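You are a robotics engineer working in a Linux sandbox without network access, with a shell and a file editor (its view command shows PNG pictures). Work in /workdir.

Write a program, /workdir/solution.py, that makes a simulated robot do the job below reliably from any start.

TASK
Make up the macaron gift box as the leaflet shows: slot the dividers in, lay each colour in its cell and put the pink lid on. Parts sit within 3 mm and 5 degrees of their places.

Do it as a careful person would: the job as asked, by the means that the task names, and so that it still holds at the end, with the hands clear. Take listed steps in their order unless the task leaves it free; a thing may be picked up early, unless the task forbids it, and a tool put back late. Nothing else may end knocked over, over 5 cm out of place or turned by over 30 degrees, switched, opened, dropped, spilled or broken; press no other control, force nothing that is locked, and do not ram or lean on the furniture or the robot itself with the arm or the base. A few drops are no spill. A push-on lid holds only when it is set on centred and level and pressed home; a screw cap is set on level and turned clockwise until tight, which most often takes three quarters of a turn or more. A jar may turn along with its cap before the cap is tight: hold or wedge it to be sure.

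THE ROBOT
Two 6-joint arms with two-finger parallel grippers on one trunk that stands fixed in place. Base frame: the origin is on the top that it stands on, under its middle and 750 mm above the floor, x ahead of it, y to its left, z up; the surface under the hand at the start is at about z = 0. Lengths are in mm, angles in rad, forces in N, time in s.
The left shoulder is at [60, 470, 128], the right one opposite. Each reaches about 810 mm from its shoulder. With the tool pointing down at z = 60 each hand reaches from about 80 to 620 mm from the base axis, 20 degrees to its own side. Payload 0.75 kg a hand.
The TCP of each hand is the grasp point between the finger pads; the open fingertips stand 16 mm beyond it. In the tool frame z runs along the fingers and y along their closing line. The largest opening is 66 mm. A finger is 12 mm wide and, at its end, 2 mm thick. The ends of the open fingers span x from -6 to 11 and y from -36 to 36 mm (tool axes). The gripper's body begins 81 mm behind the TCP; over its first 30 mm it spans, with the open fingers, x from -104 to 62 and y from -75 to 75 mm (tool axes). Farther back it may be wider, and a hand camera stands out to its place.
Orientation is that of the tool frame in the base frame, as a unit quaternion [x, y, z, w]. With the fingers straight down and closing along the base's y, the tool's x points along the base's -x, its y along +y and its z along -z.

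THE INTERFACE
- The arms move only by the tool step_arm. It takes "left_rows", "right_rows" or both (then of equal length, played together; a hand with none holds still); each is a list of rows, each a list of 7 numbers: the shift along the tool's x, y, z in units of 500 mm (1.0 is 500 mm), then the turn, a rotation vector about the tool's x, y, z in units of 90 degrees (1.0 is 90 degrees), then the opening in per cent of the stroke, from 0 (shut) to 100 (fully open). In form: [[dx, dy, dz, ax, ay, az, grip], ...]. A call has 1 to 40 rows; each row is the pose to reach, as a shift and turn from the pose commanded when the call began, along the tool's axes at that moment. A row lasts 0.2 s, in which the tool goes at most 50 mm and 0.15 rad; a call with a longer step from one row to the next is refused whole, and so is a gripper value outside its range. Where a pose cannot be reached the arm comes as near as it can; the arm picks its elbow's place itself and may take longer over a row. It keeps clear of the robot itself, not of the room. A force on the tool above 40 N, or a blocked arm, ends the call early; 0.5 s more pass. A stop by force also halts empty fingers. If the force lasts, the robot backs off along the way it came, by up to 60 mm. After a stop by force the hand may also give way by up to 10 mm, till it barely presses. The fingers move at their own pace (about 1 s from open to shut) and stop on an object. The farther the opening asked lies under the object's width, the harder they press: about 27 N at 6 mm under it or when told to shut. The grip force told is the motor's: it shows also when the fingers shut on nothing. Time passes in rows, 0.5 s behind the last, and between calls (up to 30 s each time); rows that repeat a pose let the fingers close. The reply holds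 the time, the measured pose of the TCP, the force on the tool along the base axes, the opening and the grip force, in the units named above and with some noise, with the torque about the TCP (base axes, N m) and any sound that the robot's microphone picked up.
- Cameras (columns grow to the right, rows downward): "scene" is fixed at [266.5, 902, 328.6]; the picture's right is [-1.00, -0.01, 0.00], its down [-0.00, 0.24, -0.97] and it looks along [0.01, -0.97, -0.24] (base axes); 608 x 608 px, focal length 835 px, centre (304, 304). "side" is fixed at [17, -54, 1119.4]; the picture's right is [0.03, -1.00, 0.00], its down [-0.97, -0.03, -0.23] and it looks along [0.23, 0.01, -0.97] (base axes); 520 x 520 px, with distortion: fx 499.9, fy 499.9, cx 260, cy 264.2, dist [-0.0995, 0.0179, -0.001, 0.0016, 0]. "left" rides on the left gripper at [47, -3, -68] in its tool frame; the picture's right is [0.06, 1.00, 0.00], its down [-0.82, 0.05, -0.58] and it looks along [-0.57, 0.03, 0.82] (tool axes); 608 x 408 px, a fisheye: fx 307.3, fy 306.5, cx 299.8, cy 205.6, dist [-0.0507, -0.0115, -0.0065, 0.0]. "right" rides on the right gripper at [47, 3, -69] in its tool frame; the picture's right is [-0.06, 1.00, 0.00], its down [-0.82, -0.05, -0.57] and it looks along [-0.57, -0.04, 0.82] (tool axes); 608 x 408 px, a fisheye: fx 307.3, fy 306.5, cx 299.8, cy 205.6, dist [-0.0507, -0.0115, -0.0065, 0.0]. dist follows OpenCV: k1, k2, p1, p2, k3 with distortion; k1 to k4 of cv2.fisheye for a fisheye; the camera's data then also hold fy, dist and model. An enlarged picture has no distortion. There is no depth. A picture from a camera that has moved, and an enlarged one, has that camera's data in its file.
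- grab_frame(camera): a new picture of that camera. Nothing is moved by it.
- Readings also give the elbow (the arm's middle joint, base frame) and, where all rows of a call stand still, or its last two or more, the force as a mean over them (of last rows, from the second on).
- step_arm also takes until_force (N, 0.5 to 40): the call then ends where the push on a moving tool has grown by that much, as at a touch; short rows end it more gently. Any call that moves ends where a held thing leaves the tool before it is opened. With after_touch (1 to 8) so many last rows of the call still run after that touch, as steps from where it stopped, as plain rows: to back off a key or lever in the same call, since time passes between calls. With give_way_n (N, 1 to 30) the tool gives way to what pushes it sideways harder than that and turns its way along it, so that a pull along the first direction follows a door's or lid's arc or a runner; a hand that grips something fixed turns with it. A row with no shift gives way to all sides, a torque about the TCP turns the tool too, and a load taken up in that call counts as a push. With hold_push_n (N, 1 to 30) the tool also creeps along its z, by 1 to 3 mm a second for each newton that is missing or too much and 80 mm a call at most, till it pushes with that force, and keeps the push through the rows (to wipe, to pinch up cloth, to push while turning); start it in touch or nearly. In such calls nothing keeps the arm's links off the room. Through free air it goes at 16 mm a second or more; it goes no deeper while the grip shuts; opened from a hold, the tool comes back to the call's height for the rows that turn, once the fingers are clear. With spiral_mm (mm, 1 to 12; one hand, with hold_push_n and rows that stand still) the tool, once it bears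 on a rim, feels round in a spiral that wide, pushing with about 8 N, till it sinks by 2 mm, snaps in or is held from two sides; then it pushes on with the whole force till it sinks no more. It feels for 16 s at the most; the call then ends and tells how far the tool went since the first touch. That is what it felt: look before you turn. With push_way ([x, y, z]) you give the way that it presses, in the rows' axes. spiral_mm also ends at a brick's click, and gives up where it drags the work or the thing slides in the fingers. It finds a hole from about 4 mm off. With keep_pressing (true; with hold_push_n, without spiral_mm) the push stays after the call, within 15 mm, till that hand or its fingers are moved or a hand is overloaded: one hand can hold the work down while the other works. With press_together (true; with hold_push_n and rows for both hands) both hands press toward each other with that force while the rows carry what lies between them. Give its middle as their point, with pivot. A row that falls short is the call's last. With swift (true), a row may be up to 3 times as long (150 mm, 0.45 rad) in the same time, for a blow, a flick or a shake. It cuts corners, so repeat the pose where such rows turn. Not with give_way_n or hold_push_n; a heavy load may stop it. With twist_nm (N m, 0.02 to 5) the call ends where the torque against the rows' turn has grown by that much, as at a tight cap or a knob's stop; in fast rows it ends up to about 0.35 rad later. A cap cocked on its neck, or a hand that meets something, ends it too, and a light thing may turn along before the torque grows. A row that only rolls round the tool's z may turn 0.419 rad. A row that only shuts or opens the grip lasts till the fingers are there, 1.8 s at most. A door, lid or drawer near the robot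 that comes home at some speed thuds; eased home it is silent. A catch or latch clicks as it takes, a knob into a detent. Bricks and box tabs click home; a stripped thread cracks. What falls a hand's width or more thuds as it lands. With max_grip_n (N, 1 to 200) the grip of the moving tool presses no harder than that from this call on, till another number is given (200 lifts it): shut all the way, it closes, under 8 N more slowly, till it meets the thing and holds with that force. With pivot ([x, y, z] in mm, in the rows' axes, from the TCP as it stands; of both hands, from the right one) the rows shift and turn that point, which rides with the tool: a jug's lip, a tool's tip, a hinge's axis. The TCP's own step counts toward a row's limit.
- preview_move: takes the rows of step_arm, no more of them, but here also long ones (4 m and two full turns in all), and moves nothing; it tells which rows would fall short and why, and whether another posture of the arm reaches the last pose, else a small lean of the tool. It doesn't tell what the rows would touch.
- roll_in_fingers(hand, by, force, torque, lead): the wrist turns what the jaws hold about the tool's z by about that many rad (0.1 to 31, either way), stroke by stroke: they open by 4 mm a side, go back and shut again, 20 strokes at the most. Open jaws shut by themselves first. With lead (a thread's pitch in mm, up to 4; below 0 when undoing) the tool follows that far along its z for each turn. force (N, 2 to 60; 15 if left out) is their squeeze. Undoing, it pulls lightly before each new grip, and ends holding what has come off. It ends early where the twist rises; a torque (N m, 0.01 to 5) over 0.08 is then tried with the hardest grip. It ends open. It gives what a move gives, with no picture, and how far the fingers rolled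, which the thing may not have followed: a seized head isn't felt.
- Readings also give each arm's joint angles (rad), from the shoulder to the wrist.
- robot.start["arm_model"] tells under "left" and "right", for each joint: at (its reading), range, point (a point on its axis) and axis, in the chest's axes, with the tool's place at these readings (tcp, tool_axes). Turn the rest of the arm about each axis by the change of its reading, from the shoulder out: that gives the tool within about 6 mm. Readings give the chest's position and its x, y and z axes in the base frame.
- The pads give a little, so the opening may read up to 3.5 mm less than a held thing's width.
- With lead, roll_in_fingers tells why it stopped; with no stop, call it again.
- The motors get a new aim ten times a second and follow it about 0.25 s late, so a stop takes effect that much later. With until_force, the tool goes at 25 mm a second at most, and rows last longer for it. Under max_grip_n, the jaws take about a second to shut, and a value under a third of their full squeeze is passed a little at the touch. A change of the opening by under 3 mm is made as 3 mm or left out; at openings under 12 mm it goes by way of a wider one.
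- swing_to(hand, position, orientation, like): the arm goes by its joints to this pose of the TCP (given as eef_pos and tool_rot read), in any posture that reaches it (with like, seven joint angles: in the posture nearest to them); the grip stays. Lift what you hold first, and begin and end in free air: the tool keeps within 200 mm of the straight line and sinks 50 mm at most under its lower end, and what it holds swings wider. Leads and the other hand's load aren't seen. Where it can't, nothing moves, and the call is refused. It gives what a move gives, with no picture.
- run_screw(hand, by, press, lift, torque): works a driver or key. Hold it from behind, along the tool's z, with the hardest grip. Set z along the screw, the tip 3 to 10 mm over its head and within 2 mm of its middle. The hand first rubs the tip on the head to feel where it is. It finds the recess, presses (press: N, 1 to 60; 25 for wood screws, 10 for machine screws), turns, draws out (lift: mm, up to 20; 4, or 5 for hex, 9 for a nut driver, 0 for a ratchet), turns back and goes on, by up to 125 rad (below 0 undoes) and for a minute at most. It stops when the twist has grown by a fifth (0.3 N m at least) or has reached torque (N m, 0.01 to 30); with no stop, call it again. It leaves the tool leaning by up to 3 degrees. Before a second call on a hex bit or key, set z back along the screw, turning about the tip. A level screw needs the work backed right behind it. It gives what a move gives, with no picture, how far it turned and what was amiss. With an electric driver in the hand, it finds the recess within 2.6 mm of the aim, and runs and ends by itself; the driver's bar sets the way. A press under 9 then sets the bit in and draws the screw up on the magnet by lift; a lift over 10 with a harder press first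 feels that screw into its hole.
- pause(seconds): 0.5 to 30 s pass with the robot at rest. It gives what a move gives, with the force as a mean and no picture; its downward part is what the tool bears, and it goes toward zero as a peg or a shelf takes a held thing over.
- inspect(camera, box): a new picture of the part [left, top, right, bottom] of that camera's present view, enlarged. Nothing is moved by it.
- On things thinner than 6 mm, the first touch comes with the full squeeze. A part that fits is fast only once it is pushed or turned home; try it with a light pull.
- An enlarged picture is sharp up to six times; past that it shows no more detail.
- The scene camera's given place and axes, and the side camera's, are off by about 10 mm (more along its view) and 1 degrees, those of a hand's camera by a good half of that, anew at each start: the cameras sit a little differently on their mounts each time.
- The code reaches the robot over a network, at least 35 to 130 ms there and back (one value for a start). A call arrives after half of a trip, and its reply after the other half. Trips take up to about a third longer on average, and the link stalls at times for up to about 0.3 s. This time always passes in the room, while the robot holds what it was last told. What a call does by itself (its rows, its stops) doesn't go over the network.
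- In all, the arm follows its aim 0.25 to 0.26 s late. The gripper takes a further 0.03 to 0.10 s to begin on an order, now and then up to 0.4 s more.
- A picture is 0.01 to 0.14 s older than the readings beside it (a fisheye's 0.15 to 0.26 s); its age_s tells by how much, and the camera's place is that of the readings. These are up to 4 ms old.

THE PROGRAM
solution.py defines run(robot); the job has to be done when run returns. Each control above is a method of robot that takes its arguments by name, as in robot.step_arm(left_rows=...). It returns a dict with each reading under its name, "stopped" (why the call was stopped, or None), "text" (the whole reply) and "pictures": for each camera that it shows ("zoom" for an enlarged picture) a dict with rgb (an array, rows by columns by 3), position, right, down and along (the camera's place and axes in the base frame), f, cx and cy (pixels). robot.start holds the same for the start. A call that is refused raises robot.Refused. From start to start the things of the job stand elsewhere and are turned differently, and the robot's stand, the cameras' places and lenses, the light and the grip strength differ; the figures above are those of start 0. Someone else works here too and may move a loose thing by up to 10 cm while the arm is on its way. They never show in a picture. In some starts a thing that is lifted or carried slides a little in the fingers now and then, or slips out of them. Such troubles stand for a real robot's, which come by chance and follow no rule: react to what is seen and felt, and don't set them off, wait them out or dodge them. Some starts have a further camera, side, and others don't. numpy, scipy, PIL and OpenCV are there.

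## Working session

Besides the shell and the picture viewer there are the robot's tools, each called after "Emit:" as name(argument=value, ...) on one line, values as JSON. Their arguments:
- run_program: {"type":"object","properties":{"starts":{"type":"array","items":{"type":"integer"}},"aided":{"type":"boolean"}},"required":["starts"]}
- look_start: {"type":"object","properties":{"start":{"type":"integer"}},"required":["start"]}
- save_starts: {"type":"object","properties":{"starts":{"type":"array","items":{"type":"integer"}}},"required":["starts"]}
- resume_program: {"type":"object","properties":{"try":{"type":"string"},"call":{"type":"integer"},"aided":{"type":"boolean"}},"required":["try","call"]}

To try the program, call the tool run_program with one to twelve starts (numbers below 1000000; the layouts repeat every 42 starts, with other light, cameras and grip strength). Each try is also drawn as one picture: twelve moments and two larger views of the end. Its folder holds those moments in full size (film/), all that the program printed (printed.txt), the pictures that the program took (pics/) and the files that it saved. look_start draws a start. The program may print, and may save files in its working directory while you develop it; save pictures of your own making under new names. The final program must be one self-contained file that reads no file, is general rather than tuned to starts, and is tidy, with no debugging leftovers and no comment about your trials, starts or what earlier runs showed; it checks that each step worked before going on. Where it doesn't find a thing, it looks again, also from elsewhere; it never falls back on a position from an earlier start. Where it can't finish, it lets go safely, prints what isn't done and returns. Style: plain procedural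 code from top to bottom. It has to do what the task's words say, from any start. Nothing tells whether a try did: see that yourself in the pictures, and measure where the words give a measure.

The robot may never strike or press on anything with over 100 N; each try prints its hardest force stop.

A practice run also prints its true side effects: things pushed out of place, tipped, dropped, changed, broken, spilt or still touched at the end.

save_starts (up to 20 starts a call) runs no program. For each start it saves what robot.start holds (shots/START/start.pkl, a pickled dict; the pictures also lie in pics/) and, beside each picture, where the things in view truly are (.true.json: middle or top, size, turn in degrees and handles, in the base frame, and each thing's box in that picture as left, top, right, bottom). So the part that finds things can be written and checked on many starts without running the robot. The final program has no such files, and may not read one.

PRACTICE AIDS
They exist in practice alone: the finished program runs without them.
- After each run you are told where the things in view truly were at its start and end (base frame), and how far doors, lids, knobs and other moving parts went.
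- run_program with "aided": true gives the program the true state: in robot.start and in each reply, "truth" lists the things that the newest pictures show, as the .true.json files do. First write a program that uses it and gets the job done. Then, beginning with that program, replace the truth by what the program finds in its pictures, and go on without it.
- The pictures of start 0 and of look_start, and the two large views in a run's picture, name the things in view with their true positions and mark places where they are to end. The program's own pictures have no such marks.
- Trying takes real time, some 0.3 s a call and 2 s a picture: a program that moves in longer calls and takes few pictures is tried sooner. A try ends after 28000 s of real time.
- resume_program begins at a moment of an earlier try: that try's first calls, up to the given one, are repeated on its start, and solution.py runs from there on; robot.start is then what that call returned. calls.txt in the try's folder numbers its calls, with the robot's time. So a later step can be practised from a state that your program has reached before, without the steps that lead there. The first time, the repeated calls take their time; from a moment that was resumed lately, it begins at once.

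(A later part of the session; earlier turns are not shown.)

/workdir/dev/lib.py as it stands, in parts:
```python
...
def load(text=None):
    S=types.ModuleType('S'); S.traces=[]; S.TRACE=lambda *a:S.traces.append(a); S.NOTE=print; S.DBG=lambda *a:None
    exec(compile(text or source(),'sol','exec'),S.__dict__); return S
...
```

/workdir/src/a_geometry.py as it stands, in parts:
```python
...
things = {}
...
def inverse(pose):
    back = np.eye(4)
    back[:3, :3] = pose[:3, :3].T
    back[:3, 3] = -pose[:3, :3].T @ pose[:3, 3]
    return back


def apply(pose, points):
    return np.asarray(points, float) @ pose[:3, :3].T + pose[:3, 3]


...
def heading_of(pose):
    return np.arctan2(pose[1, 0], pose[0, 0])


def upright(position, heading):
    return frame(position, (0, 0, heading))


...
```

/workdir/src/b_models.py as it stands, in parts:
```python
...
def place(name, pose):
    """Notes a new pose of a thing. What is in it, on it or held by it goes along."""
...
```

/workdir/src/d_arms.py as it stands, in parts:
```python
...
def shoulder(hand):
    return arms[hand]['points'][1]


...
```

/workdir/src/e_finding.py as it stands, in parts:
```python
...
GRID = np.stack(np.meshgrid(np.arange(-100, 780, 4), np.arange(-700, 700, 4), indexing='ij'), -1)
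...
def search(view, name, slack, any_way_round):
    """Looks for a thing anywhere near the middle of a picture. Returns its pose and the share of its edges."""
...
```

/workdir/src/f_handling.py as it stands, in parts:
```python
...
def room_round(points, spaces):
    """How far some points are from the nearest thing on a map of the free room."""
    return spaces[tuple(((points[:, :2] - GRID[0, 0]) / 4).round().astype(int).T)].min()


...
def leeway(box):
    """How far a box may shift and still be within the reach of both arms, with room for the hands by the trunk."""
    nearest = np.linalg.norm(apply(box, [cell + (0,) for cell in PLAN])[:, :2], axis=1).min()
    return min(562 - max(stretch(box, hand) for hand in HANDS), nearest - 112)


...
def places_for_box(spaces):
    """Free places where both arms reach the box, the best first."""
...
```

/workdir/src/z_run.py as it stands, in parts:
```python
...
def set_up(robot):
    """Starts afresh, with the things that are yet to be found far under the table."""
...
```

View /workdir/runs/037_start37/film.png

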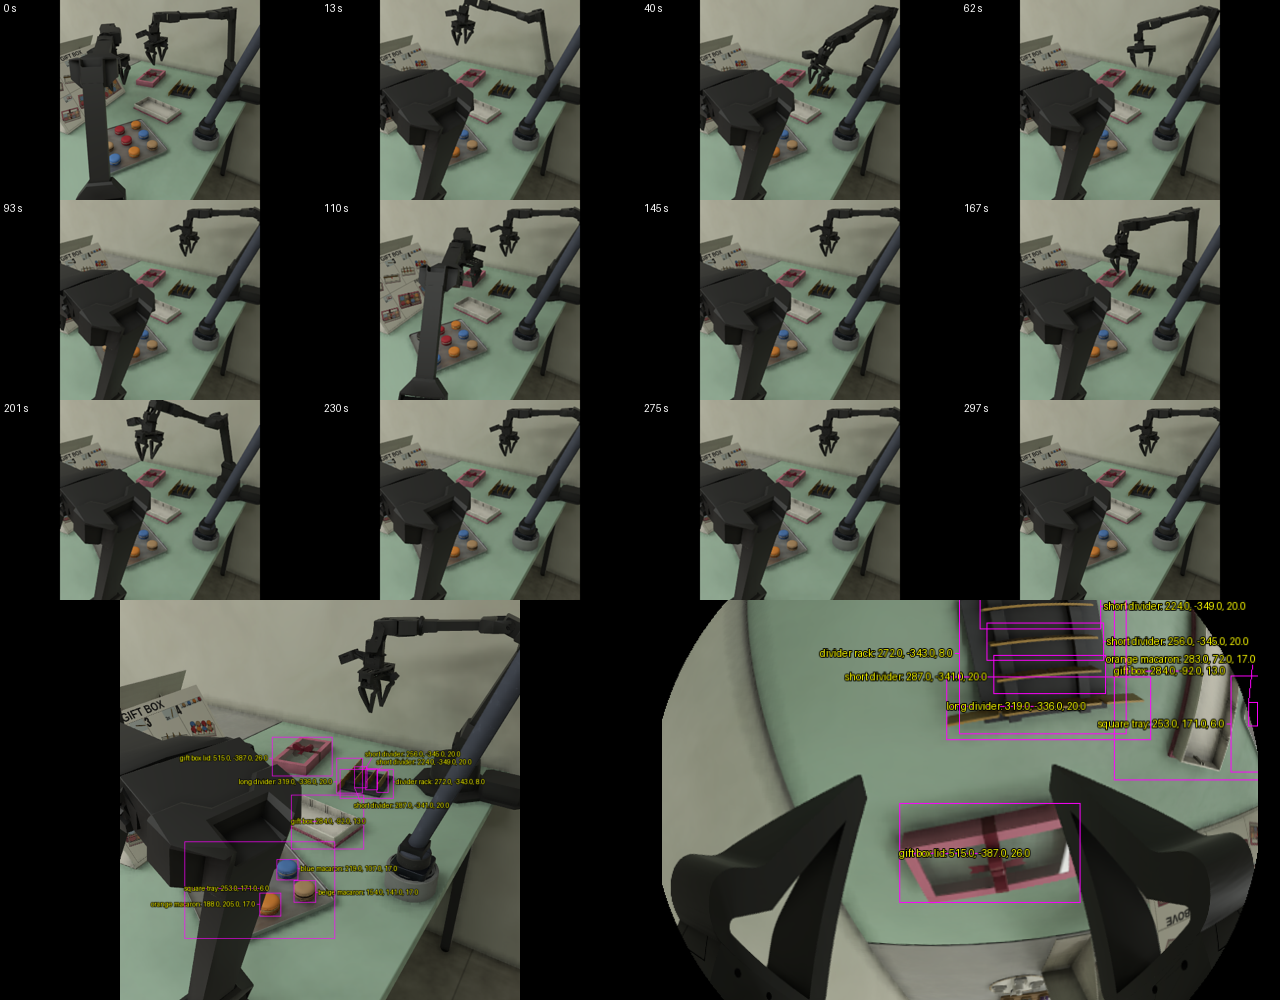

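```bash
cd /workdir && cat dev/hook.py; cat dev/rec.sh; python3 - <<'E'
import json,glob
f=sorted(glob.glob('shots/*/pics/*side.true.json')+glob.glob('shots/*/*side.true.json'))[0]
for t in json.load(open(f)) if isinstance(json.load(open(f)),list) else json.load(open(f)).values(): print(str(t)[:200])
E
grep -h " lies " runs/03[126]_*/notes.txt | python3 -c "
import sys,re,numpy as np
v=np.array([[float(x) for x in re.search(r'\) \[(.*)\]',l).group(1).split()] for l in sys.stdin])
n=np.linalg.norm(v,axis=1);print(len(n),(n>=1.9).sum(),np.percentile(n,[50,90,99]))"
```

```text
# ---- development harness
import pickle as _pk, time as _time, copy as _copy, traceback as _tb
np.set_printoptions(precision=2, suppress=True, linewidth=200)
_LOG = dict(calls=[], notes=[], fits=[], errs=[], snaps=[])
_CFG = dict(resume=None, first=None, last=None, drop=None, tries=7, anew=True)
def NOTE(*a):
    s = '[%d] ' % len(_LOG['calls']) + ' '.join(str(x) for x in a); _LOG['notes'].append(s)
def ERR(hand, goal, touching, distance):
    a = arms[hand]; _LOG['errs'].append((len(_LOG['calls']), hand, distance, difference(things[hand]['pose'], true_tool(hand, goal)[0]), goal - a['angles'], touching))
def TRACE(view, name, samples, scores, r, share, change):
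    _LOG['fits'].append((len(_LOG['calls']), name, dict(pixels=samples['pixels'].astype(np.float32), normals=samples['normals'].astype(np.float32)), scores.astype(np.float16), r.astype(np.float16), share, change))
def _snap():
    return dict(arms={h: dict(a, balks=list(a['balks'])) for h, a in arms.items()}, room=dict(room), n=len(sightings),
                things={n: {k: v for k, v in t.items() if k != 'shape'} for n, t in things.items()})
_DROP = {}
def _practice_drop(k):
    """Opens the fingers on purpose somewhere along a carry."""
    hand = 'left' if 'left_rows' in k else 'right'; name = arms[hand]['load']; cfg = _CFG['drop']
    if not name or not cfg or not any(w in name for w in cfg['names']): return False
    if name not in _DROP: _DROP[name] = _RNG.uniform(*cfg['range'][_RNG.integers(len(cfg['range']))]) if _RNG.random() < cfg.get('p', 1) else np.inf
    rows = np.array(k[hand + '_rows']); path = np.cumsum(np.linalg.norm(np.diff(np.r_[[np.zeros(3)], rows[:, :3] * 500], axis=0), axis=1))
    if path[-1] < _DROP[name]: _DROP[name] -= path[-1]; return False
    i = int(np.searchsorted(path, _DROP[name])); _DROP[name] = np.inf
    rows = np.r_[rows, rows[-1:], rows[-1:]][:i + 3]; rows[i:, 6] = min(100, (things[name]['width'] + 7) / .66)
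    k[hand + '_rows'] = rows.tolist(); NOTE('PRACTICE DROP', name); return True
class _Proxy:
    def __init__(s, robot, start): s._r = robot; s.start = start; s.Refused = robot.Refused; _LOG['start'] = start
    def __getattr__(s, n):
        def call(**k):
            _LOG['snaps'].append(_snap())
            drop = n == 'step_arm' and _practice_drop(k)
            try: r = getattr(s._r, n)(**k)
            except Exception as e:
                _LOG['calls'].append((n, k, {'refused': str(e)}, {})); raise
            if drop:
                hand = 'left' if 'left_rows' in k else 'right'; note_readings(r); r = dict(r, stopped='the held thing left the tool')
                _FAKE.append((hand, twist(inverse(read_tool(hand, arms[hand]['command'])[0] @ frame(np.array(k[hand + '_rows'][-1][:3]) * 500, np.array(k[hand + '_rows'][-1][3:6]) * np.pi / 2)) @ read_tool(hand, arms[hand]['angles'] + .5 * droop(hand, arms[hand]['angles']))[0])))
                row = (_FAKE[-1][1] / np.repeat((500, np.pi / 2), 3)).tolist() + [k[hand + '_rows'][-1][6]]
                r = dict(s._r.step_arm(**{hand + '_rows': [row]}), stopped='the held thing left the tool'); _LOG['extra'] = _LOG.get('extra', []) + [len(_LOG['calls']) + 1]
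            _LOG['calls'].append((n, k, r, {a: (t['pose'].copy(), t['on']) for a, t in things.items()})); return r
        return call
_FAKE = []
_run, _set_up, _attempt = run, set_up, attempt
def set_up(robot):
    _set_up(robot)
    if _CFG['resume']:
        L, k = _OLD, _CFG['resume'][1]
        if 'snaps' in L:
            S = L['snaps'][k]; arms.update(S['arms']); room.update(S['room']); sightings.extend(L['sightings'][:S['n']])
            for n, t in S['things'].items(): things[n].update(t)
        else:
            arms.update(L['arms']); room['wall'] = -600
            for n, (p, on) in L['things'].items(): things[n].update(pose=p, on=on, touches=9)
_STATE = dict(on=None, off=False)
def attempt(robot, step, *a):
    label = a[0] if a else step.__name__
    if step is leave: return _attempt(robot, step, *a)
    if _STATE['off']: return True
    if _CFG['first'] and not _STATE['on']:
        if label != _CFG['first']: return True
        _STATE['on'] = True; real = step
        step = lambda robot, anew, *a: real(robot, anew or _CFG['anew'], *a)
    count = [0]; inner = step
    def limited(robot, anew, *a):
        count[0] += 1
        if count[0] > _CFG['tries']: raise KeyboardInterrupt
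        return inner(robot, anew, *a)
    try: done = _attempt(robot, limited, *a)
    except KeyboardInterrupt: done = False
    if label == _CFG['last']: _STATE['off'] = True
    return done
def run(robot):
    global _OLD, _RNG
    t0 = _time.process_time(); start = robot.start
    if _CFG['resume']: _OLD = _pk.load(open('/workdir/runs/%s/log.pkl' % _CFG['resume'][0], 'rb')); start = _OLD['start']
    _RNG = np.random.default_rng(int(abs(start['left_eef_pos'][0] * 1000 + start['right_eef_pos'][1] * 10)) + _CFG.get('seed', 0))
    try: _run(_Proxy(robot, start))
    except Exception: NOTE(_tb.format_exc()); print('CRASH', _tb.format_exc()[-600:])
    NOTE('cpu', round(_time.process_time() - t0)); _LOG['arms'] = arms; _LOG['sightings'] = sightings; _LOG['snaps'].append(_snap())
    _LOG['things'] = {a: (t['pose'].copy(), t['on']) for a, t in things.items()}
    _pk.dump(_LOG, open('log.pkl', 'wb'))
    open('notes.txt', 'w').write('\n'.join(_LOG['notes']) + '\n')
def DBG(*a): pass
_study, _FLIPPED = study, set()
def study(robot, hand, name):
    _study(robot, hand, name)
    if _CFG.get('flip') and name in SEATS and name not in _FLIPPED and things[name]['pose'][2, 2] > .6:
        _FLIPPED.add(name); place(name, things[name]['pose'] @ frame((0, 0, DIVIDER_HEIGHT), (np.pi, 0, 0))); NOTE('PRACTICE FLIP', name)
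#!/bin/bash
for d in /workdir/runs/$1*; do echo == $(basename $d); grep -E "PRACT|recognise (l|s)|TROUB|take (l|s).*div.* 2[0-9]\.|again|cut short.*None|no post|drag|Error|plan" $d/notes.txt | grep -v "slipped" | sed 's/ divider//' | cut -c1-150; done
0.0
[{'name': 'gift box', 'centre': [252.0, -35.0, 13.0], 'size': [212.0, 112.0, 26.0], 'yaw': 130.0, 'tilt': 0, 'foot_top_z': [0.0, 26.0], 'box': [205, 232, 308, 327]}, {'name': 'long divider', 'centre':
525 13 [0.81264999 1.27865416 2.78122992]
```

```bash
cd /workdir && cat tmp/t12.py | head -60; ls tmp | head -100; sed -n 300,370p src/f_handling.py
```

```text
import sys; sys.path.insert(0,'/workdir/tmp'); from r3 import *
import glob,os
leaf=pickle.load(open('/workdir/tmp/leaf.pkl','rb'))
S=load()
def box(lo,hi): return np.stack(np.meshgrid(*np.linspace(lo,hi,5).T),-1).reshape(-1,3)
H=np.r_[box((-30,-78,-160),(30,78,-81)),box((-135,-40,-170),(-30,40,-81)),box((40,-25,-110),(72,25,-55)),[(3,36,16),(3,-36,16),(0,70,-50),(0,-70,-50)]]
for d in sorted(sum((glob.glob(f'/workdir/runs/{r}_*') for r in sys.argv[1:]),[])):
    run=os.path.basename(d); lay=int(run.split('start')[1])%42
    if lay not in leaf: continue
    L=log(run); restore(S,L); T=S.inverse(S.upright(leaf[lay][:2]+(0,),leaf[lay][2])); res=[]
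    for k,(n,kw,r,th) in enumerate(L['calls']):
        if n!='step_arm': continue
        h='left' if 'left_rows' in kw else 'right'; p0=th[h][0]; pts=H; tag=''
        held=[a for a,(p,on) in th.items() if on==h and 'finger' not in a]
        if held: pts=np.r_[H,S.outline(held[0],S.inverse(p0)@th[held[0]][0])]; tag=held[0]
        best=(1e9,)
        A=L['snaps'][k]['arms'][h]; S.arms[h].update(A); q_=A['command']; c0=S.read_tool(h,q_)[0]; rows=kw[h+'_rows']
        for row in rows if np.abs(rows[-1][:6]).max()>.02 else rows[:0]:
            q2=S.solve(h,c0@S.frame(np.array(row[:3])*500,np.array(row[3:6])*np.pi/2),q_,S.read_tool); q_=q_ if q2 is None else q2
            p=S.true_tool(h,q_-S.droop(h,q_))[0]; x=S.apply(T@p,pts)
            dd=np.stack([(.505*x[:,2]-x[:,0])*.89,np.abs(x[:,1])-210,x[:,2]-265]); dist=np.linalg.norm(np.maximum(dd,0),axis=0)+np.minimum(dd.max(0),0)
            if dist.min()<best[0]: best=(round(dist.min()),k,h,tag,p[:3,3].round())
        res.append(best)
    res.sort(key=lambda b:b[0]); print(run,[b for b in res[:3] if b[0]<45] or res[0][0])
a.png
an1.py
b.png
big.py
boxcal.pkl
cal2.pkl
col.py
e1.py
e10.py
e2.py
e3.py
e4.py
e5.py
e6.py
e7.py
e8.py
e9.py
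ed.py
f1.py
fing.pkl
g1.py
g2.py
g3.py
g4.py
g5.py
g6.py
h1.py
h2.py
h3.py
h4.py
h5.py
j1.py
j2.py
j3.py
j4.py
k1.py
k2.py
kdata.pkl
leaf.pkl
m.py
m1.png
m2.png
m3.png
mont.py
o1.py
pole.npy
px.py
q1.py
q2.py
q3.py
q4.py
q5.py
q6.py
q7.py
q8.py
q9.py
r1.py
r2.py
r3.py
raw.pkl
reach.py
series.pkl
summ.py
t1.py
t10.py
t11.py
t12.py
t13.py
t14.py
t2.py
t3.py
t4.py
t5.py
t6.py
t7.py
t8.py
t9.py
v2.py
z.py
z2.py

def plan_divider_grip(name, hands):
    """The first of some hands that reaches a fallen divider, its grip with most room, and the fingers' opening."""
    pose, overturned = things[name]['pose'], frame((0, 0, DIVIDER_HEIGHT), (np.pi, 0, 0))
    grips = [(way_up @ turn @ DIVIDER_GRIP, 12) for way_up in (frame(), overturned) for turn in HALF_TURNS]
    grips += [(grip, 31) for grip in edge_grips(name)]
    grips = [(grip, opening) for grip, opening in grips if (pose @ grip)[2, 2] < -0.6]
    options = [[drawn_back(pose @ grip, 55), pose @ grip] for grip, _ in grips]
    costs = [10 * max(0, 2.5 - finger_space(name, drawn_back(pose @ grip, 6), opening)) + abs(grip[0, 3]) / 20
             for grip, opening in grips]
    NOTE('plan', len(costs), min(costs, default=None))  #dev
    for hand in hands:
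        if any(reachable(hand, option) for option in options):
            return (hand, *grips[easiest(hand, options, costs)])
    raise RuntimeError(f'the {name} lies where it cannot be taken')


def pick_up_divider(robot, name):
    """Finds a fallen divider and takes it: by its faces if it stands, else lightly by its edges.

    One that stands upside down is laid flat first.
    """
    hands = sorted(HANDS, key=lambda hand: np.linalg.norm(middle_of(name) - shoulder(hand)))
    find(robot, hands[0], name)
    study(robot, hands[0], name)
    hand, grip, opening = plan_divider_grip(name, hands)
    park(robot, other_hand(hand))
    by_faces, upside_down = opening < DIVIDER_HEIGHT, grip[2, 2] > 0.5

    def sight():
        return refine(take_view(robot, hand), name, (3, 3, 1.5, 0.03, 0.01, 0.03), 0.4)

    if by_faces and not upside_down:
        place(name, things[name]['pose'] @ grip @ inverse(DIVIDER_GRIP))
        grip = DIVIDER_GRIP
    if by_faces:
        take(robot, hand, name, grip, sight, opening, 200, (0.35, 4))
    else:
        target = approach(robot, hand, name, grip, sight, opening)
        settle(robot, hand, drawn_back(target, 9), pace=8)
        move(robot, hand, target, 3, touching=True)
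        move(robot, hand, things[hand]['pose'], touching=True)
        grasp(robot, hand, name, grip, 8, (19, 26))
    move(robot, hand, drawn_back(things[hand]['pose'], 20), 5, touching=True)
    rise(robot, hand, 75, 10)
    if upside_down:
        tip_over(robot, name)


def hand_over(robot, name):
    """Tilts a divider that is held by its edges toward the other hand, which takes it by its faces."""
    giver, thing = things[name]['on'], things[name]
    taker = other_hand(giver)

    def sight(hand=taker, slack=(2, 3, 0.3, 0.02, 0.002, 0.02), least=0.4):
        return refine(take_view(robot, hand), name, slack, least)

    require(sight(giver, (3, 3, 3, 0.08, 0.08, 0.03), 0.3), f'the {name} is not to be seen in the fingers')
    within = inverse(thing['pose']) @ things[giver]['pose']
    if within[0, 3] < 0:
        place(name, thing['pose'] @ HALF_TURNS[1])
    lean = np.sign(within[0, 3] * within[1, 3]) * np.pi / 4
    poses = [upright((300, y, 95), heading + turn) @ frame(turn=(lean, 0, 0))
             for y in (-130, -60, 0) for heading in (0.2, 0, -0.2) for turn in (0, np.pi)]
    poses = [pose for pose in poses if pose[1, 2] * shoulder(taker)[1] > 0 and reachable(giver, [tool_for(name, pose)])]
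    options = [[drawn_back(pose @ DIVIDER_GRIP, 55), pose @ DIVIDER_GRIP] for pose in poses]
    pose = poses[easiest(taker, options, [pose[1, 3] / 40 for pose in poses])]
    park(robot, taker)
    require(travel(robot, giver, tool_for(name, pose), 85, 20), f'the {giver} hand does not reach the other')
    travel(robot, taker, thing['pose'] @ frame((0, 60 * np.sign(lean), 0)) @ drawn_back(DIVIDER_GRIP, 100))
    require(sight(taker, (8, 8, 8, 0.06, 0.06, 0.06), 0.55), f'the {name} is not to be seen')
```

```bash
cd /workdir && ls shots | sort -n | tr '\n' ' '; cat tmp/r3.py; python3 - <<'E'
import json,glob
f=sorted(glob.glob('shots/*/pics/*side.true.json')+glob.glob('shots/*/*side.true.json'))[0]
print(f)
d=json.load(open(f))
print(d.keys())
for k,v in d.items():
    if isinstance(v,list):
        for t in v: print(t['name'],t.get('centre'),t.get('size'),t.get('yaw'))
E
```

```text
0 1 2 3 4 5 6 7 8 9 10 11 12 13 14 15 16 17 18 19 20 21 22 23 24 25 26 27 28 29 30 31 import sys; sys.path.insert(0,'/workdir/tmp'); from r2 import *
def state(S,L,k):
    for n,(p,on) in L['calls'][k-1][3].items():
        S.things[n].update(pose=p,on=on)
    return view_at(S,L,k)
shots/0/pics/000_side.true.json
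dict_keys(['time_s', 'things'])
gift box [252.0, -35.0, 13.0] [212.0, 112.0, 26.0] 130.0
long divider [288.0, -325.0, 20.0] [197.0, 2.0, 23.0] -86.0
short divider [192.0, -332.0, 20.0] [97.0, 2.0, 23.0] -86.0
short divider [224.0, -330.0, 20.0] [97.0, 2.0, 23.0] -86.0
short divider [256.0, -327.0, 20.0] [97.0, 2.0, 23.0] -86.0
red macaron [297.0, 273.0, 17.0] [40.0, 40.0, 26.0] -67.0
orange macaron [393.0, 236.0, 17.0] [40.0, 40.0, 26.0] -30.0
blue macaron [201.0, 311.0, 17.0] [40.0, 40.0, 26.0] 7.0
beige macaron [259.0, 177.0, 17.0] [40.0, 40.0, 26.0] 44.0
blue macaron [326.0, 206.0, 17.0] [40.0, 40.0, 26.0] -56.0
beige macaron [268.0, 340.0, 17.0] [40.0, 40.0, 26.0] -19.0
red macaron [364.0, 303.0, 17.0] [40.0, 40.0, 26.0] 18.0
orange macaron [230.0, 244.0, 17.0] [40.0, 40.0, 26.0] 55.0
gift box lid [478.0, -359.0, 26.0] [212.0, 112.0, 53.0] 115.0
square tray [297.0, 273.0, 6.0] [236.0, 236.0, 11.0] -67.0
black macaron [335.0, 369.0, 17.0] [40.0, 40.0, 26.0] -67.0
```

Emit:
save_starts(starts=[32,33,34,35,36,37,38,39,40,41])

```text
shots/32: start.pkl, pics/000_scene.true.json, pics/000_right.true.json, pics/000_left.true.json, pics/000_side.true.json
shots/33: start.pkl, pics/000_scene.true.json, pics/000_right.true.json, pics/000_left.true.json, pics/000_side.true.json
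shots/34: start.pkl, pics/000_scene.true.json, pics/000_right.true.json, pics/000_left.true.json, pics/000_side.true.json
shots/35: start.pkl, pics/000_scene.true.json, pics/000_right.true.json, pics/000_left.true.json, pics/000_side.true.json
shots/36: start.pkl, pics/000_scene.true.json, pics/000_right.true.json, pics/000_left.true.json, pics/000_side.true.json
shots/37: start.pkl, pics/000_scene.true.json, pics/000_right.true.json, pics/000_left.true.json, pics/000_side.true.json
shots/38: start.pkl, pics/000_scene.true.json, pics/000_right.true.json, pics/000_left.true.json, pics/000_side.true.json
shots/39: start.pkl, pics/000_scene.true.json, pics/000_right.true.json, pics/000_left.true.json, pics/000_side.true.json
shots/40: start.pkl, pics/000_scene.true.json, pics/000_right.true.json, pics/000_left.true.json, pics/000_side.true.json
shots/41: start.pkl, pics/000_scene.true.json, pics/000_right.true.json, pics/000_left.true.json, pics/000_side.true.json
```

```bash
cd /workdir && cat tmp/r2.py | head -40; cat > tmp/u1.py <<'E'
import sys; sys.path.insert(0,'/workdir/tmp'); from r3 import *
import json,glob
S=load()
def layout(n):
    out={}
    for f in glob.glob(f'/workdir/shots/{n}/pics/*.true.json'):
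        for t in json.load(open(f))['things']:
            if t['name'] in('gift box','gift box lid','square tray','divider rack'): out[t['name']]=t
            if t['name']=='long divider': out['ld']=t
    if 'divider rack' not in out:
        t=out['ld']; a=np.radians(t['yaw']); out['divider rack']=dict(centre=[t['centre'][0]+48*np.sin(a),t['centre'][1]-48*np.cos(a),8],size=[130,124,16],yaw=t['yaw'])
    return out
def rect(t,size=None):
    size=size or t['size']; p=S.apply(S.inverse(S.upright(t['centre'],np.radians(t['yaw']))),np.c_[S.GRID.reshape(-1,2),np.zeros(S.GRID.size//2)])
    return ((np.abs(p[:,0])<=size[0]/2)&(np.abs(p[:,1])<=size[1]/2)).reshape(S.GRID.shape[:2])
def spaces(l,grow=4):
    taken=np.zeros(S.GRID.shape[:2],bool)
    for k in('gift box lid','square tray','divider rack','ld'): taken|=rect(l[k],np.add(l[k]['size'],2*grow).tolist())
    return 4*cv2.distanceTransform(1-taken.astype(np.uint8),cv2.DIST_L2,5)
def setup(n):
    class R: start=pickle.load(open(f'/workdir/shots/{n}/start.pkl','rb'))
    S.set_up(R)
if __name__=='__main__':
  for n in range(42):
    l=layout(n); setup(n); b=l['gift box']; S.place('box',S.upright(b['centre'][:2]+[0],np.radians(b['yaw'])))
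    sp=spaces(l); P=S.places_for_box(sp); t=l['square tray']
    fp=np.array(list(S.product(np.linspace(-106, 106, 27), np.linspace(-56, 56, 15), [0])))
    print(n,t['centre'][:2],t['yaw'],b['centre'][:2],round(S.leeway(S.things['box']['pose'])),len(P),*((P[0][:2,3],round(np.degrees(S.heading_of(P[0]))),round(S.leeway(P[0])),round(S.room_round(S.apply(P[0],fp),sp))) if P else ()))
E
time python3 tmp/u1.py
```

```text
import sys; sys.path.insert(0,'/workdir/dev'); from show import *
def restore(S,L):
    class R: start=L['start']
    S.set_up(R); S.arms.update(L['arms']); return S
def view_at(S,L,k):
    n,a,r,th=L['calls'][k-1]; hand=a['camera']; p=list(r['pictures'].values())[0]
    for j in range(k,0,-1):
        if 'left_eef_pos' in L['calls'][j-1][2]: S.note_readings(L['calls'][j-1][2]); break
    return S.as_view(hand,p)
if __name__=='__main__':
  for run in ('011*0','011*1','011*5','011*7'):
    L=log(run); S=restore(load(),L)
    S.place('rack',L['things']['rack'][0])
    for k in sorted({f[0] for f in L['fits'] if f[1]=='rack' and f[5]>.4}):
        v=view_at(S,L,k); p,s=S.fit(v,'rack',S.UNSURE); S.place('rack',p); print(run,k,round(s,2),p[:3,3],np.degrees(S.twist(p)[3:]),end=' | ')
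        print('flip %.2f'%S.fit(v,'rack',S.UNSURE,p@S.upright((0,0,0),np.pi))[1])
        for n in S.family('rack')[1:]:
            q,s=S.fit(v,n,(3,1.5,.5,.06,.005,.02)); t=S.twist(S.inverse(S.things[n]['pose'])@q); print('     ',n,round(s,2),t[:3],np.degrees(t[3:]))
0 [297.0, 273.0] -67.0 [252.0, -35.0] -57 762 [210.  10.] 180 24 48
1 [303.0, 245.0] -95.0 [445.0, -43.0] -158 683 [210.  10.] 180 24 55
2 [279.0, 275.0] -76.0 [344.0, -16.0] -63 748 [210.  10.] -180 24 60
3 [349.0, 223.0] -85.0 [332.0, -12.0] -35 474 [210.   5.] -180 23 32
4 [188.0, 229.0] -95.0 [266.0, -76.0] -70 307 [210.  10.] 0 24 32
5 [336.0, 300.0] -64.0 [303.0, -23.0] -66 923 [210.  10.] 0 24 72Traceback (most recent call last):
  File "/workdir/tmp/u1.py", line 26, in <module>
    sp=spaces(l); P=S.places_for_box(sp); t=l['square tray']
  File "/workdir/tmp/u1.py", line 18, in spaces
    for k in('gift box lid','square tray','divider rack','ld'): taken|=rect(l[k],np.add(l[k]['size'],2*grow).tolist())
                                                                            ~^^^
KeyError: 'square tray'

real	0m19.310s
user	0m19.918s
sys	0m0.292s
```

```bash
cd /workdir && python3 - <<'E'
import json,glob,collections
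c=collections.defaultdict(set)
for n in range(42):
    for f in glob.glob(f'/workdir/shots/{n}/pics/*.true.json'):
        for t in json.load(open(f))['things']: c[(t['name'],tuple(t.get('size',())))].add(n)
for k,v in c.items(): print(k,len(v),sorted(set(range(42))-v) if len(v)>30 else sorted(v))
E
```

```text
('gift box', (212.0, 112.0, 26.0)) 42 []
('long divider', (197.0, 2.0, 23.0)) 42 []
('short divider', (97.0, 2.0, 23.0)) 42 []
('red macaron', (40.0, 40.0, 26.0)) 42 []
('orange macaron', (40.0, 40.0, 26.0)) 42 []
('blue macaron', (40.0, 40.0, 26.0)) 42 []
('beige macaron', (40.0, 40.0, 26.0)) 42 []
('gift box lid', (212.0, 112.0, 53.0)) 42 []
('square tray', (236.0, 236.0, 11.0)) 40 [6, 27]
('black macaron', (40.0, 40.0, 26.0)) 33 [5, 7, 12, 14, 16, 26, 29, 31, 33]
('divider rack', (130.0, 124.0, 16.0)) 10 [5, 6, 7, 12, 14, 16, 26, 29, 31, 33]
('leaflet', (420.0, 193.0, 265.0)) 1 [27]
```

```bash
cd /workdir && python3 - <<'E'
s=open('tmp/u1.py').read()
s=s.replace("    return out\n","""    if 'square tray' not in out:
        M=[t for f in glob.glob(f'/workdir/shots/{n}/pics/*.true.json') for t in json.load(open(f))['things'] if 'macaron' in t['name']]
        P=np.unique([t['centre'] for t in M],axis=0); c=(P.min(0)+P.max(0))/2
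        t=min(M,key=lambda t:np.linalg.norm(t['centre']-c)); out['square tray']=dict(t,size=[236,236,11])
    return out
""",1)
open('tmp/u1.py','w').write(s)
E
time python3 tmp/u1.py | tail -36
```

```text
6 [231.0, 236.0] -103.0 [395.0, -51.0] -134 346 [220.  20.] -10 23 32
7 [396.0, 158.0] -81.0 [208.0, -128.0] -115 201 [170.  20.] -60 20 52
8 [398.0, 293.0] -88.0 [238.0, -14.0] -17 919 [210.  10.] 180 24 100
9 [254.0, 247.0] -73.0 [168.0, -48.0] -45 384 [220. -10.] 20 24 44
10 [270.0, 267.0] -91.0 [183.0, -11.0] -12 833 [210.  10.] 0 24 78
11 [276.0, 240.0] -108.0 [321.0, -34.0] -45 598 [210.  10.] 0 24 30
12 [375.0, 275.0] -81.0 [386.0, 36.0] -57 901 [210.  10.] 0 24 44
13 [369.0, 318.0] -93.0 [368.0, 40.0] -77 925 [210.  10.] 0 24 132
14 [340.0, 278.0] -80.0 [261.0, -14.0] -40 915 [210.  10.] 180 24 72
15 [367.0, 262.0] -95.0 [283.0, -2.0] -37 924 [210.  10.] 0 24 76
16 [239.0, 217.0] -76.0 [238.0, -98.0] -107 201 [230. -10.] 20 22 30
17 [317.0, 314.0] -107.0 [201.0, 6.0] 2 925 [210.  10.] 0 24 114
18 [342.0, 244.0] -111.0 [210.0, -51.0] -44 923 [210.  10.] 180 24 52
19 [207.0, 270.0] -77.0 [327.0, -10.0] -34 678 [210.  10.] -180 24 57
20 [243.0, 262.0] -102.0 [284.0, -54.0] -52 837 [210.  10.] -180 24 54
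21 [374.0, 283.0] -116.0 [320.0, -66.0] -102 922 [210.  10.] -180 24 97
22 [345.0, 269.0] -83.0 [350.0, -1.0] -70 885 [210.  10.] 0 24 68
23 [237.0, 251.0] -79.0 [279.0, -40.0] -70 453 [210.  10.] -180 24 44
24 [297.0, 248.0] -71.0 [307.0, -62.0] -103 485 [220. -10.] 20 24 38
25 [322.0, 251.0] -110.0 [345.0, -72.0] -128 924 [210.  10.] 0 24 53
26 [388.0, 266.0] -110.0 [388.0, -100.0] -162 923 [210.  10.] 0 24 88
27 [147.0, 235.0] -95.0 [265.0, -41.0] -67 382 [210.  10.] 180 24 36
28 [280.0, 309.0] -101.0 [391.0, 72.0] -100 781 [210.   0.] 30 21 39
29 [249.0, 205.0] -54.0 [227.0, -93.0] -104 12 [200. -30.] 10 6 8
30 [300.0, 215.0] -101.0 [252.0, -70.0] -62 264 [210.   5.] -180 23 28
31 [333.0, 224.0] -98.0 [201.0, -68.0] -73 535 [210.  10.] 180 24 36
32 [409.0, 293.0] -84.0 [393.0, -41.0] -105 923 [210.  10.] -180 24 92
33 [370.0, 228.0] -120.0 [186.0, -68.0] -43 912 [210.  10.] 0 24 44
34 [335.0, 279.0] -110.0 [321.0, -28.0] -48 924 [210.  10.] -180 24 83
35 [312.0, 266.0] -93.0 [311.0, -38.0] -69 903 [210.  10.] 180 24 76
36 [340.0, 316.0] -110.0 [276.0, 19.0] -15 923 [210.  10.] 0 24 92
37 [253.0, 171.0] -118.0 [284.0, -92.0] -103 0
38 [397.0, 241.0] -85.0 [278.0, 4.0] -13 873 [210.  10.] 180 24 44
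39 [303.0, 277.0] -69.0 [349.0, -56.0] -117 842 [210.  10.] 180 24 56
40 [304.0, 325.0] -102.0 [268.0, -11.0] -4 924 [210.  10.] 0 24 69
41 [267.0, 321.0] -100.0 [425.0, 13.0] -100 341 [220.  25.] -10 27 32
real	2m37.119s
user	2m41.569s
sys	0m0.669s
```

```bash
cd /workdir && python3 - <<'E'
import sys; sys.path.insert(0,'/workdir/tmp'); from r3 import *
L=log('036_start72')
for k in (250,251,252):
    n,a,r,th=L['calls'][k-1]
    t=r['text']; print(k,[l for l in t.split('\n') if not l.startswith('right_')]); print(len(a['left_rows']))
print(L['calls'][250][3]['box'][0])
E
grep -n "def finger_shape" -A14 src/b_models.py; grep -n "def macaron_shape" -A14 src/b_models.py;  grep -n "def box_shape" -A16 src/b_models.py; grep -n "MACARON_GRIP" src/*.py
```

```text
250 ['clock: 436.4', 'left_eef_pos: [292.3, 142.6, 81.6]', 'left_tool_rot: [-0.026, 1.0, 0.011, 0.008]', 'left_force: [0.1, -0.5, -2.2]', 'left_ft_torque: [-0.02, -0.06, -0.02]', 'left_finger_gap: 39.4', 'left_grasp_force: 3.4', 'left_joint angles: [0.967, 0.243, 0.0, 1.754, -0.026, 1.155, 1.03]', 'left_elbow: [134.0, 363.2, 405.0]', "left joints allow a turn about the tool's z of: [4.014, -1.92]", 'chest position: [-0.1, -0.0, 127.9]', 'chest axes: [[1.0, 0.0, 0.0], [0.0, 1.0, 0.0], [0.0, 0.0, 1.0]]']
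2
251 ['clock: 439.0', 'left_eef_pos: [232.6, 97.7, 91.2]', 'left_tool_rot: [-0.183, 0.983, 0.012, 0.01]', 'left_force: [-1.0, 3.9, -0.6]', 'left_ft_torque: [-0.06, 0.01, -0.02]', 'left_finger_gap: 39.4', 'left_grasp_force: 3.0', 'left_joint angles: [1.15, 0.264, 0.0, 1.688, -0.026, 1.208, 1.527]', 'left_elbow: [114.8, 346.1, 402.1]', 'left hand out of reach, approached as far as the arm can: row 8 (row 8: the arm would meet the other arm; short by 17.0 mm and 0.07 rad)', "left joints allow a turn about the tool's z of: [4.538, -1.396]", 'chest position: [-0.1, -0.0, 127.9]', 'chest axes: [[1.0, 0.0, 0.0], [0.0, 1.0, 0.0], [0.0, 0.0, 1.0]]']
17
252 ['clock: 439.8', 'left_eef_pos: [232.7, 97.6, 91.2]', 'left_tool_rot: [-0.183, 0.983, 0.012, 0.01]', 'left_force: [-1.0, 2.9, -1.1]', 'left_ft_torque: [-0.07, 0.01, -0.01]', 'left_finger_gap: 39.4', 'left_grasp_force: 3.5', 'left_joint angles: [1.148, 0.264, 0.0, 1.688, -0.026, 1.208, 1.527]', 'left_elbow: [114.8, 346.1, 402.1]', 'left hand out of reach, approached as far as the arm can: row 1 (row 1: the arm would meet the other arm; short by 20.0 mm and 0.035 rad)', "left joints allow a turn about the tool's z of: [4.538, -1.396]", 'chest position: [-0.1, -0.0, 127.9]', 'chest axes: [[1.0, 0.0, 0.0], [0.0, 1.0, 0.0], [0.0, 0.0, 1.0]]']
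2
[[  1.     0.     0.   211.08]
 [ -0.     1.    -0.01   3.76]
 [ -0.     0.01   1.     0.06]
 [  0.     0.     0.     1.  ]]
83:def finger_shape(side):
84-    """A finger in the tool's axes, with the face of its pad at y = 0."""
85-    tip = [(x, side * y, 16) for x in (-2, 8) for y in (0, 1.7)]
86-    neck = [(x, side * y, -16) for x in (-12.9, 14.7) for y in (2.9, 14.8)]
87-    knuckle = [(x, side * y, -55) for x in (-26, 18) for y in (7, 46)] + [(15, side * 36, -30)]
88-    end = solid(tip + neck, FINGER)
89-    end['edges'] = [edge for edge in end['edges'] if edge[:, 2].max() > 0]
90-    return shape_of([end, solid(neck + knuckle, FINGER, False)])
91-
92-
93-def hand_shape():
94-    return shape_of([block((-104, 20), (-75, 75), (-200, -85), FINGER, False)])
95-
96-
97-def add_thing(name, shape, pose, on=None):
62:def macaron_shape(colour):
63-    profile = ((13.5, 0), (18.1, 2.2), (20.2, 5.8), (20.2, 20.2), (18.1, 23.8), (13.5, 26))
64-    turns = np.linspace(0, 2 * np.pi, 20, endpoint=False)
65-    return shape_of([solid([(radius * np.cos(turn), radius * np.sin(turn), height)
66-                            for radius, height in profile for turn in turns], colour)])
67-
68-
69-def lid_shape():
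70-    top = (LID_HEIGHT - 1, LID_HEIGHT)
71-    solids = [block((-8, 8), (-55.7, 55.7), top, WINE), block((-8, 8), (-36, 36), (LID_HEIGHT, 53), OTHER, False),
72-              block((-91.8, 91.8), (-41.75, 41.75), (top[0] - 0.2, top[0]), OTHER, False)]
73-    for side in (-1, 1):
74-        for end in (-1, 1):
75-            solids.append(block((end * 8, end * 105.7), (side * 52.7, side * 55.7), (0, LID_HEIGHT), PINK))
76-            solids.append(block((end * 8, end * 105.7), (side * 41.75, side * 52.7), top, PINK))
32:def box_shape():
33-    solids = [block((-101, 101), (-51, 51), (0, FLOOR), CARD, False)]
34-    for side in (-1, 1):
35-        for axis, across, along in ((0, 52, 102), (1, 102, 52)):
36-            wall = [(across - 3, 0), (across, 0), (across, RIM - 2.5), (across - 1.5, RIM), (across - 3, RIM)]
37-            solids.append(prism(np.multiply(wall, (side, 1)), axis, (1.5 - along, along - 1.5), CARD))
38-        solids.append(block((-105.7, 105.7), (side * 52, side * 55.7), (0, PLINTH), WINE))
39-        solids.append(block((side * 102, side * 105.7), (-52, 52), (0, PLINTH), WINE))
40-    return shape_of(solids)
41-
42-
43-def rack_shape():
44-    rails = [block((side * 30, side * 42), (-62, 62), (7.2, 16), SLATE) for side in (-1, 1)]
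45-    return shape_of([block((-65, 65), (-62, 62), (0, 7.2), SLATE)] + rails)
46-
47-
48-def divider_shape(half, slots, slots_up):
src/f_handling.py:461:MACARON_GRIP = pointing((0, 0, MACARON_HEIGHT - 11.5), 0)
src/f_handling.py:523:    options = [[raised(pose @ MACARON_GRIP, 55), pose @ MACARON_GRIP, work] for pose in poses]
src/f_handling.py:526:    take(robot, 'left', name, MACARON_GRIP, lambda: look(robot, 'left', name), opening, 3, (36, 43))
src/f_handling.py:580:    works = [[raised(in_box(seat) @ MACARON_GRIP, 66)] for seat in seats]
```

```bash
cd /workdir && cat > tmp/u2.py <<'E'
import sys; sys.path.insert(0,'/workdir/tmp'); from u1 import *
fp=np.array(list(S.product(np.linspace(-106, 106, 27), np.linspace(-56, 56, 15), [0])))
cells=np.array([c+(0,) for c in S.PLAN])
for n,mod in ((37,None),(29,None),(7,None),(37,(0,-20,0)),(37,(-40,0,0)),(37,(0,0,-15)),(37,(-30,-10,60))):
    l=layout(n); setup(n); t=l['square tray']
    if mod: t['centre'][0]+=mod[0]; t['centre'][1]+=mod[1]; t['yaw']+=mod[2]
    sp=spaces(l); rows=[]
    for x,y,h in S.product(range(140,330,5),range(-110,60,5),np.arange(0,np.pi,np.pi/36)):
        p=S.upright((x,y,0),h); c=S.apply(p,cells)
        near=np.linalg.norm(c[:,:2],axis=1).min()-112
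        if near<2: continue
        st=np.linalg.norm((c-S.shoulder('left'))[:,:2],axis=1).max()
        if st<640: rows.append((st,S.room_round(S.apply(p,fp),sp),near,x,y,np.degrees(h)))
    R=np.array(rows); print(n,mod)
    for fr,ne in ((5,2),(8,8),(12,10),(20,15),(30,22)):
        m=(R[:,1]>=fr)&(R[:,2]>=ne); print('  ',fr,ne,R[m][R[m,0].argmin()].round() if m.any() else None)
E
time python3 tmp/u2.py
```

```text
37 None
   5 2 [571.   6.   6. 195. -10. 150.]
   8 8 [574.   9.  10. 200. -15. 155.]
   12 10 [582.  14.  11. 200. -20. 150.]
   20 15 [595.  23.  17. 205. -35. 155.]
   30 22 [605.  32.  23. 200. -55. 165.]
29 None
   5 2 [516.   6.   3. 140.  40. 125.]
   8 8 [549.   8. 137. 325.  30.  35.]
   12 10 [556.  13. 132. 320.  20.  35.]
   20 15 [564.  22. 131. 320.   5.  30.]
   30 22 [575.  30. 136. 325.  -5.  30.]
7 None
   5 2 [499.  90.  11. 140.  55. 100.]
   8 8 [499.  90.  11. 140.  55. 100.]
   12 10 [499.  90.  11. 140.  55. 100.]
   20 15 [500.  86.  15. 145.  55. 100.]
   30 22 [501.  76.  23. 150.  55. 105.]
37 (0, -20, 0)
   5 2 [589.   6.   4. 175. -75.  10.]
   8 8 [593.   8.  10. 195. -40. 160.]
   12 10 [600.  13.  14. 180. -85.  10.]
   20 15 [607.  20.  15. 195. -55. 160.]
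   30 22 [ 618.   34.   23.  175. -105.   10.]
37 (-40, 0, 0)
   5 2 [585.   8.   2. 185. -55.   0.]
   8 8 [588.   8.   9. 190. -45. 170.]
   12 10 [591.  12.  10. 190. -65.   5.]
   20 15 [602.  20.  19. 195. -75.   5.]
   30 22 [611.  32.  24. 195. -85.   5.]
37 (0, 0, -15)
   5 2 [583.   6.   5. 190. -20. 140.]
   8 8 [594.   9.   9. 195. -30. 140.]
   12 10 [599.  12.  10. 185. -75.   5.]
   20 15 [608.  20.  18. 195. -75.   0.]
   30 22 [ 618.   32.   23.  175. -105.   10.]
37 (-30, -10, 60)
   5 2 [566.   6. 136. 325.   5.  30.]
   8 8 [569.   8. 131. 320.   0.  30.]
   12 10 [575.  13. 136. 325.  -5.  30.]
   20 15 [584.  22. 137. 325. -15.  30.]
   30 22 [595.  30. 130. 315. -30.  30.]
real	0m42.487s
user	0m43.172s
sys	0m0.360s
```

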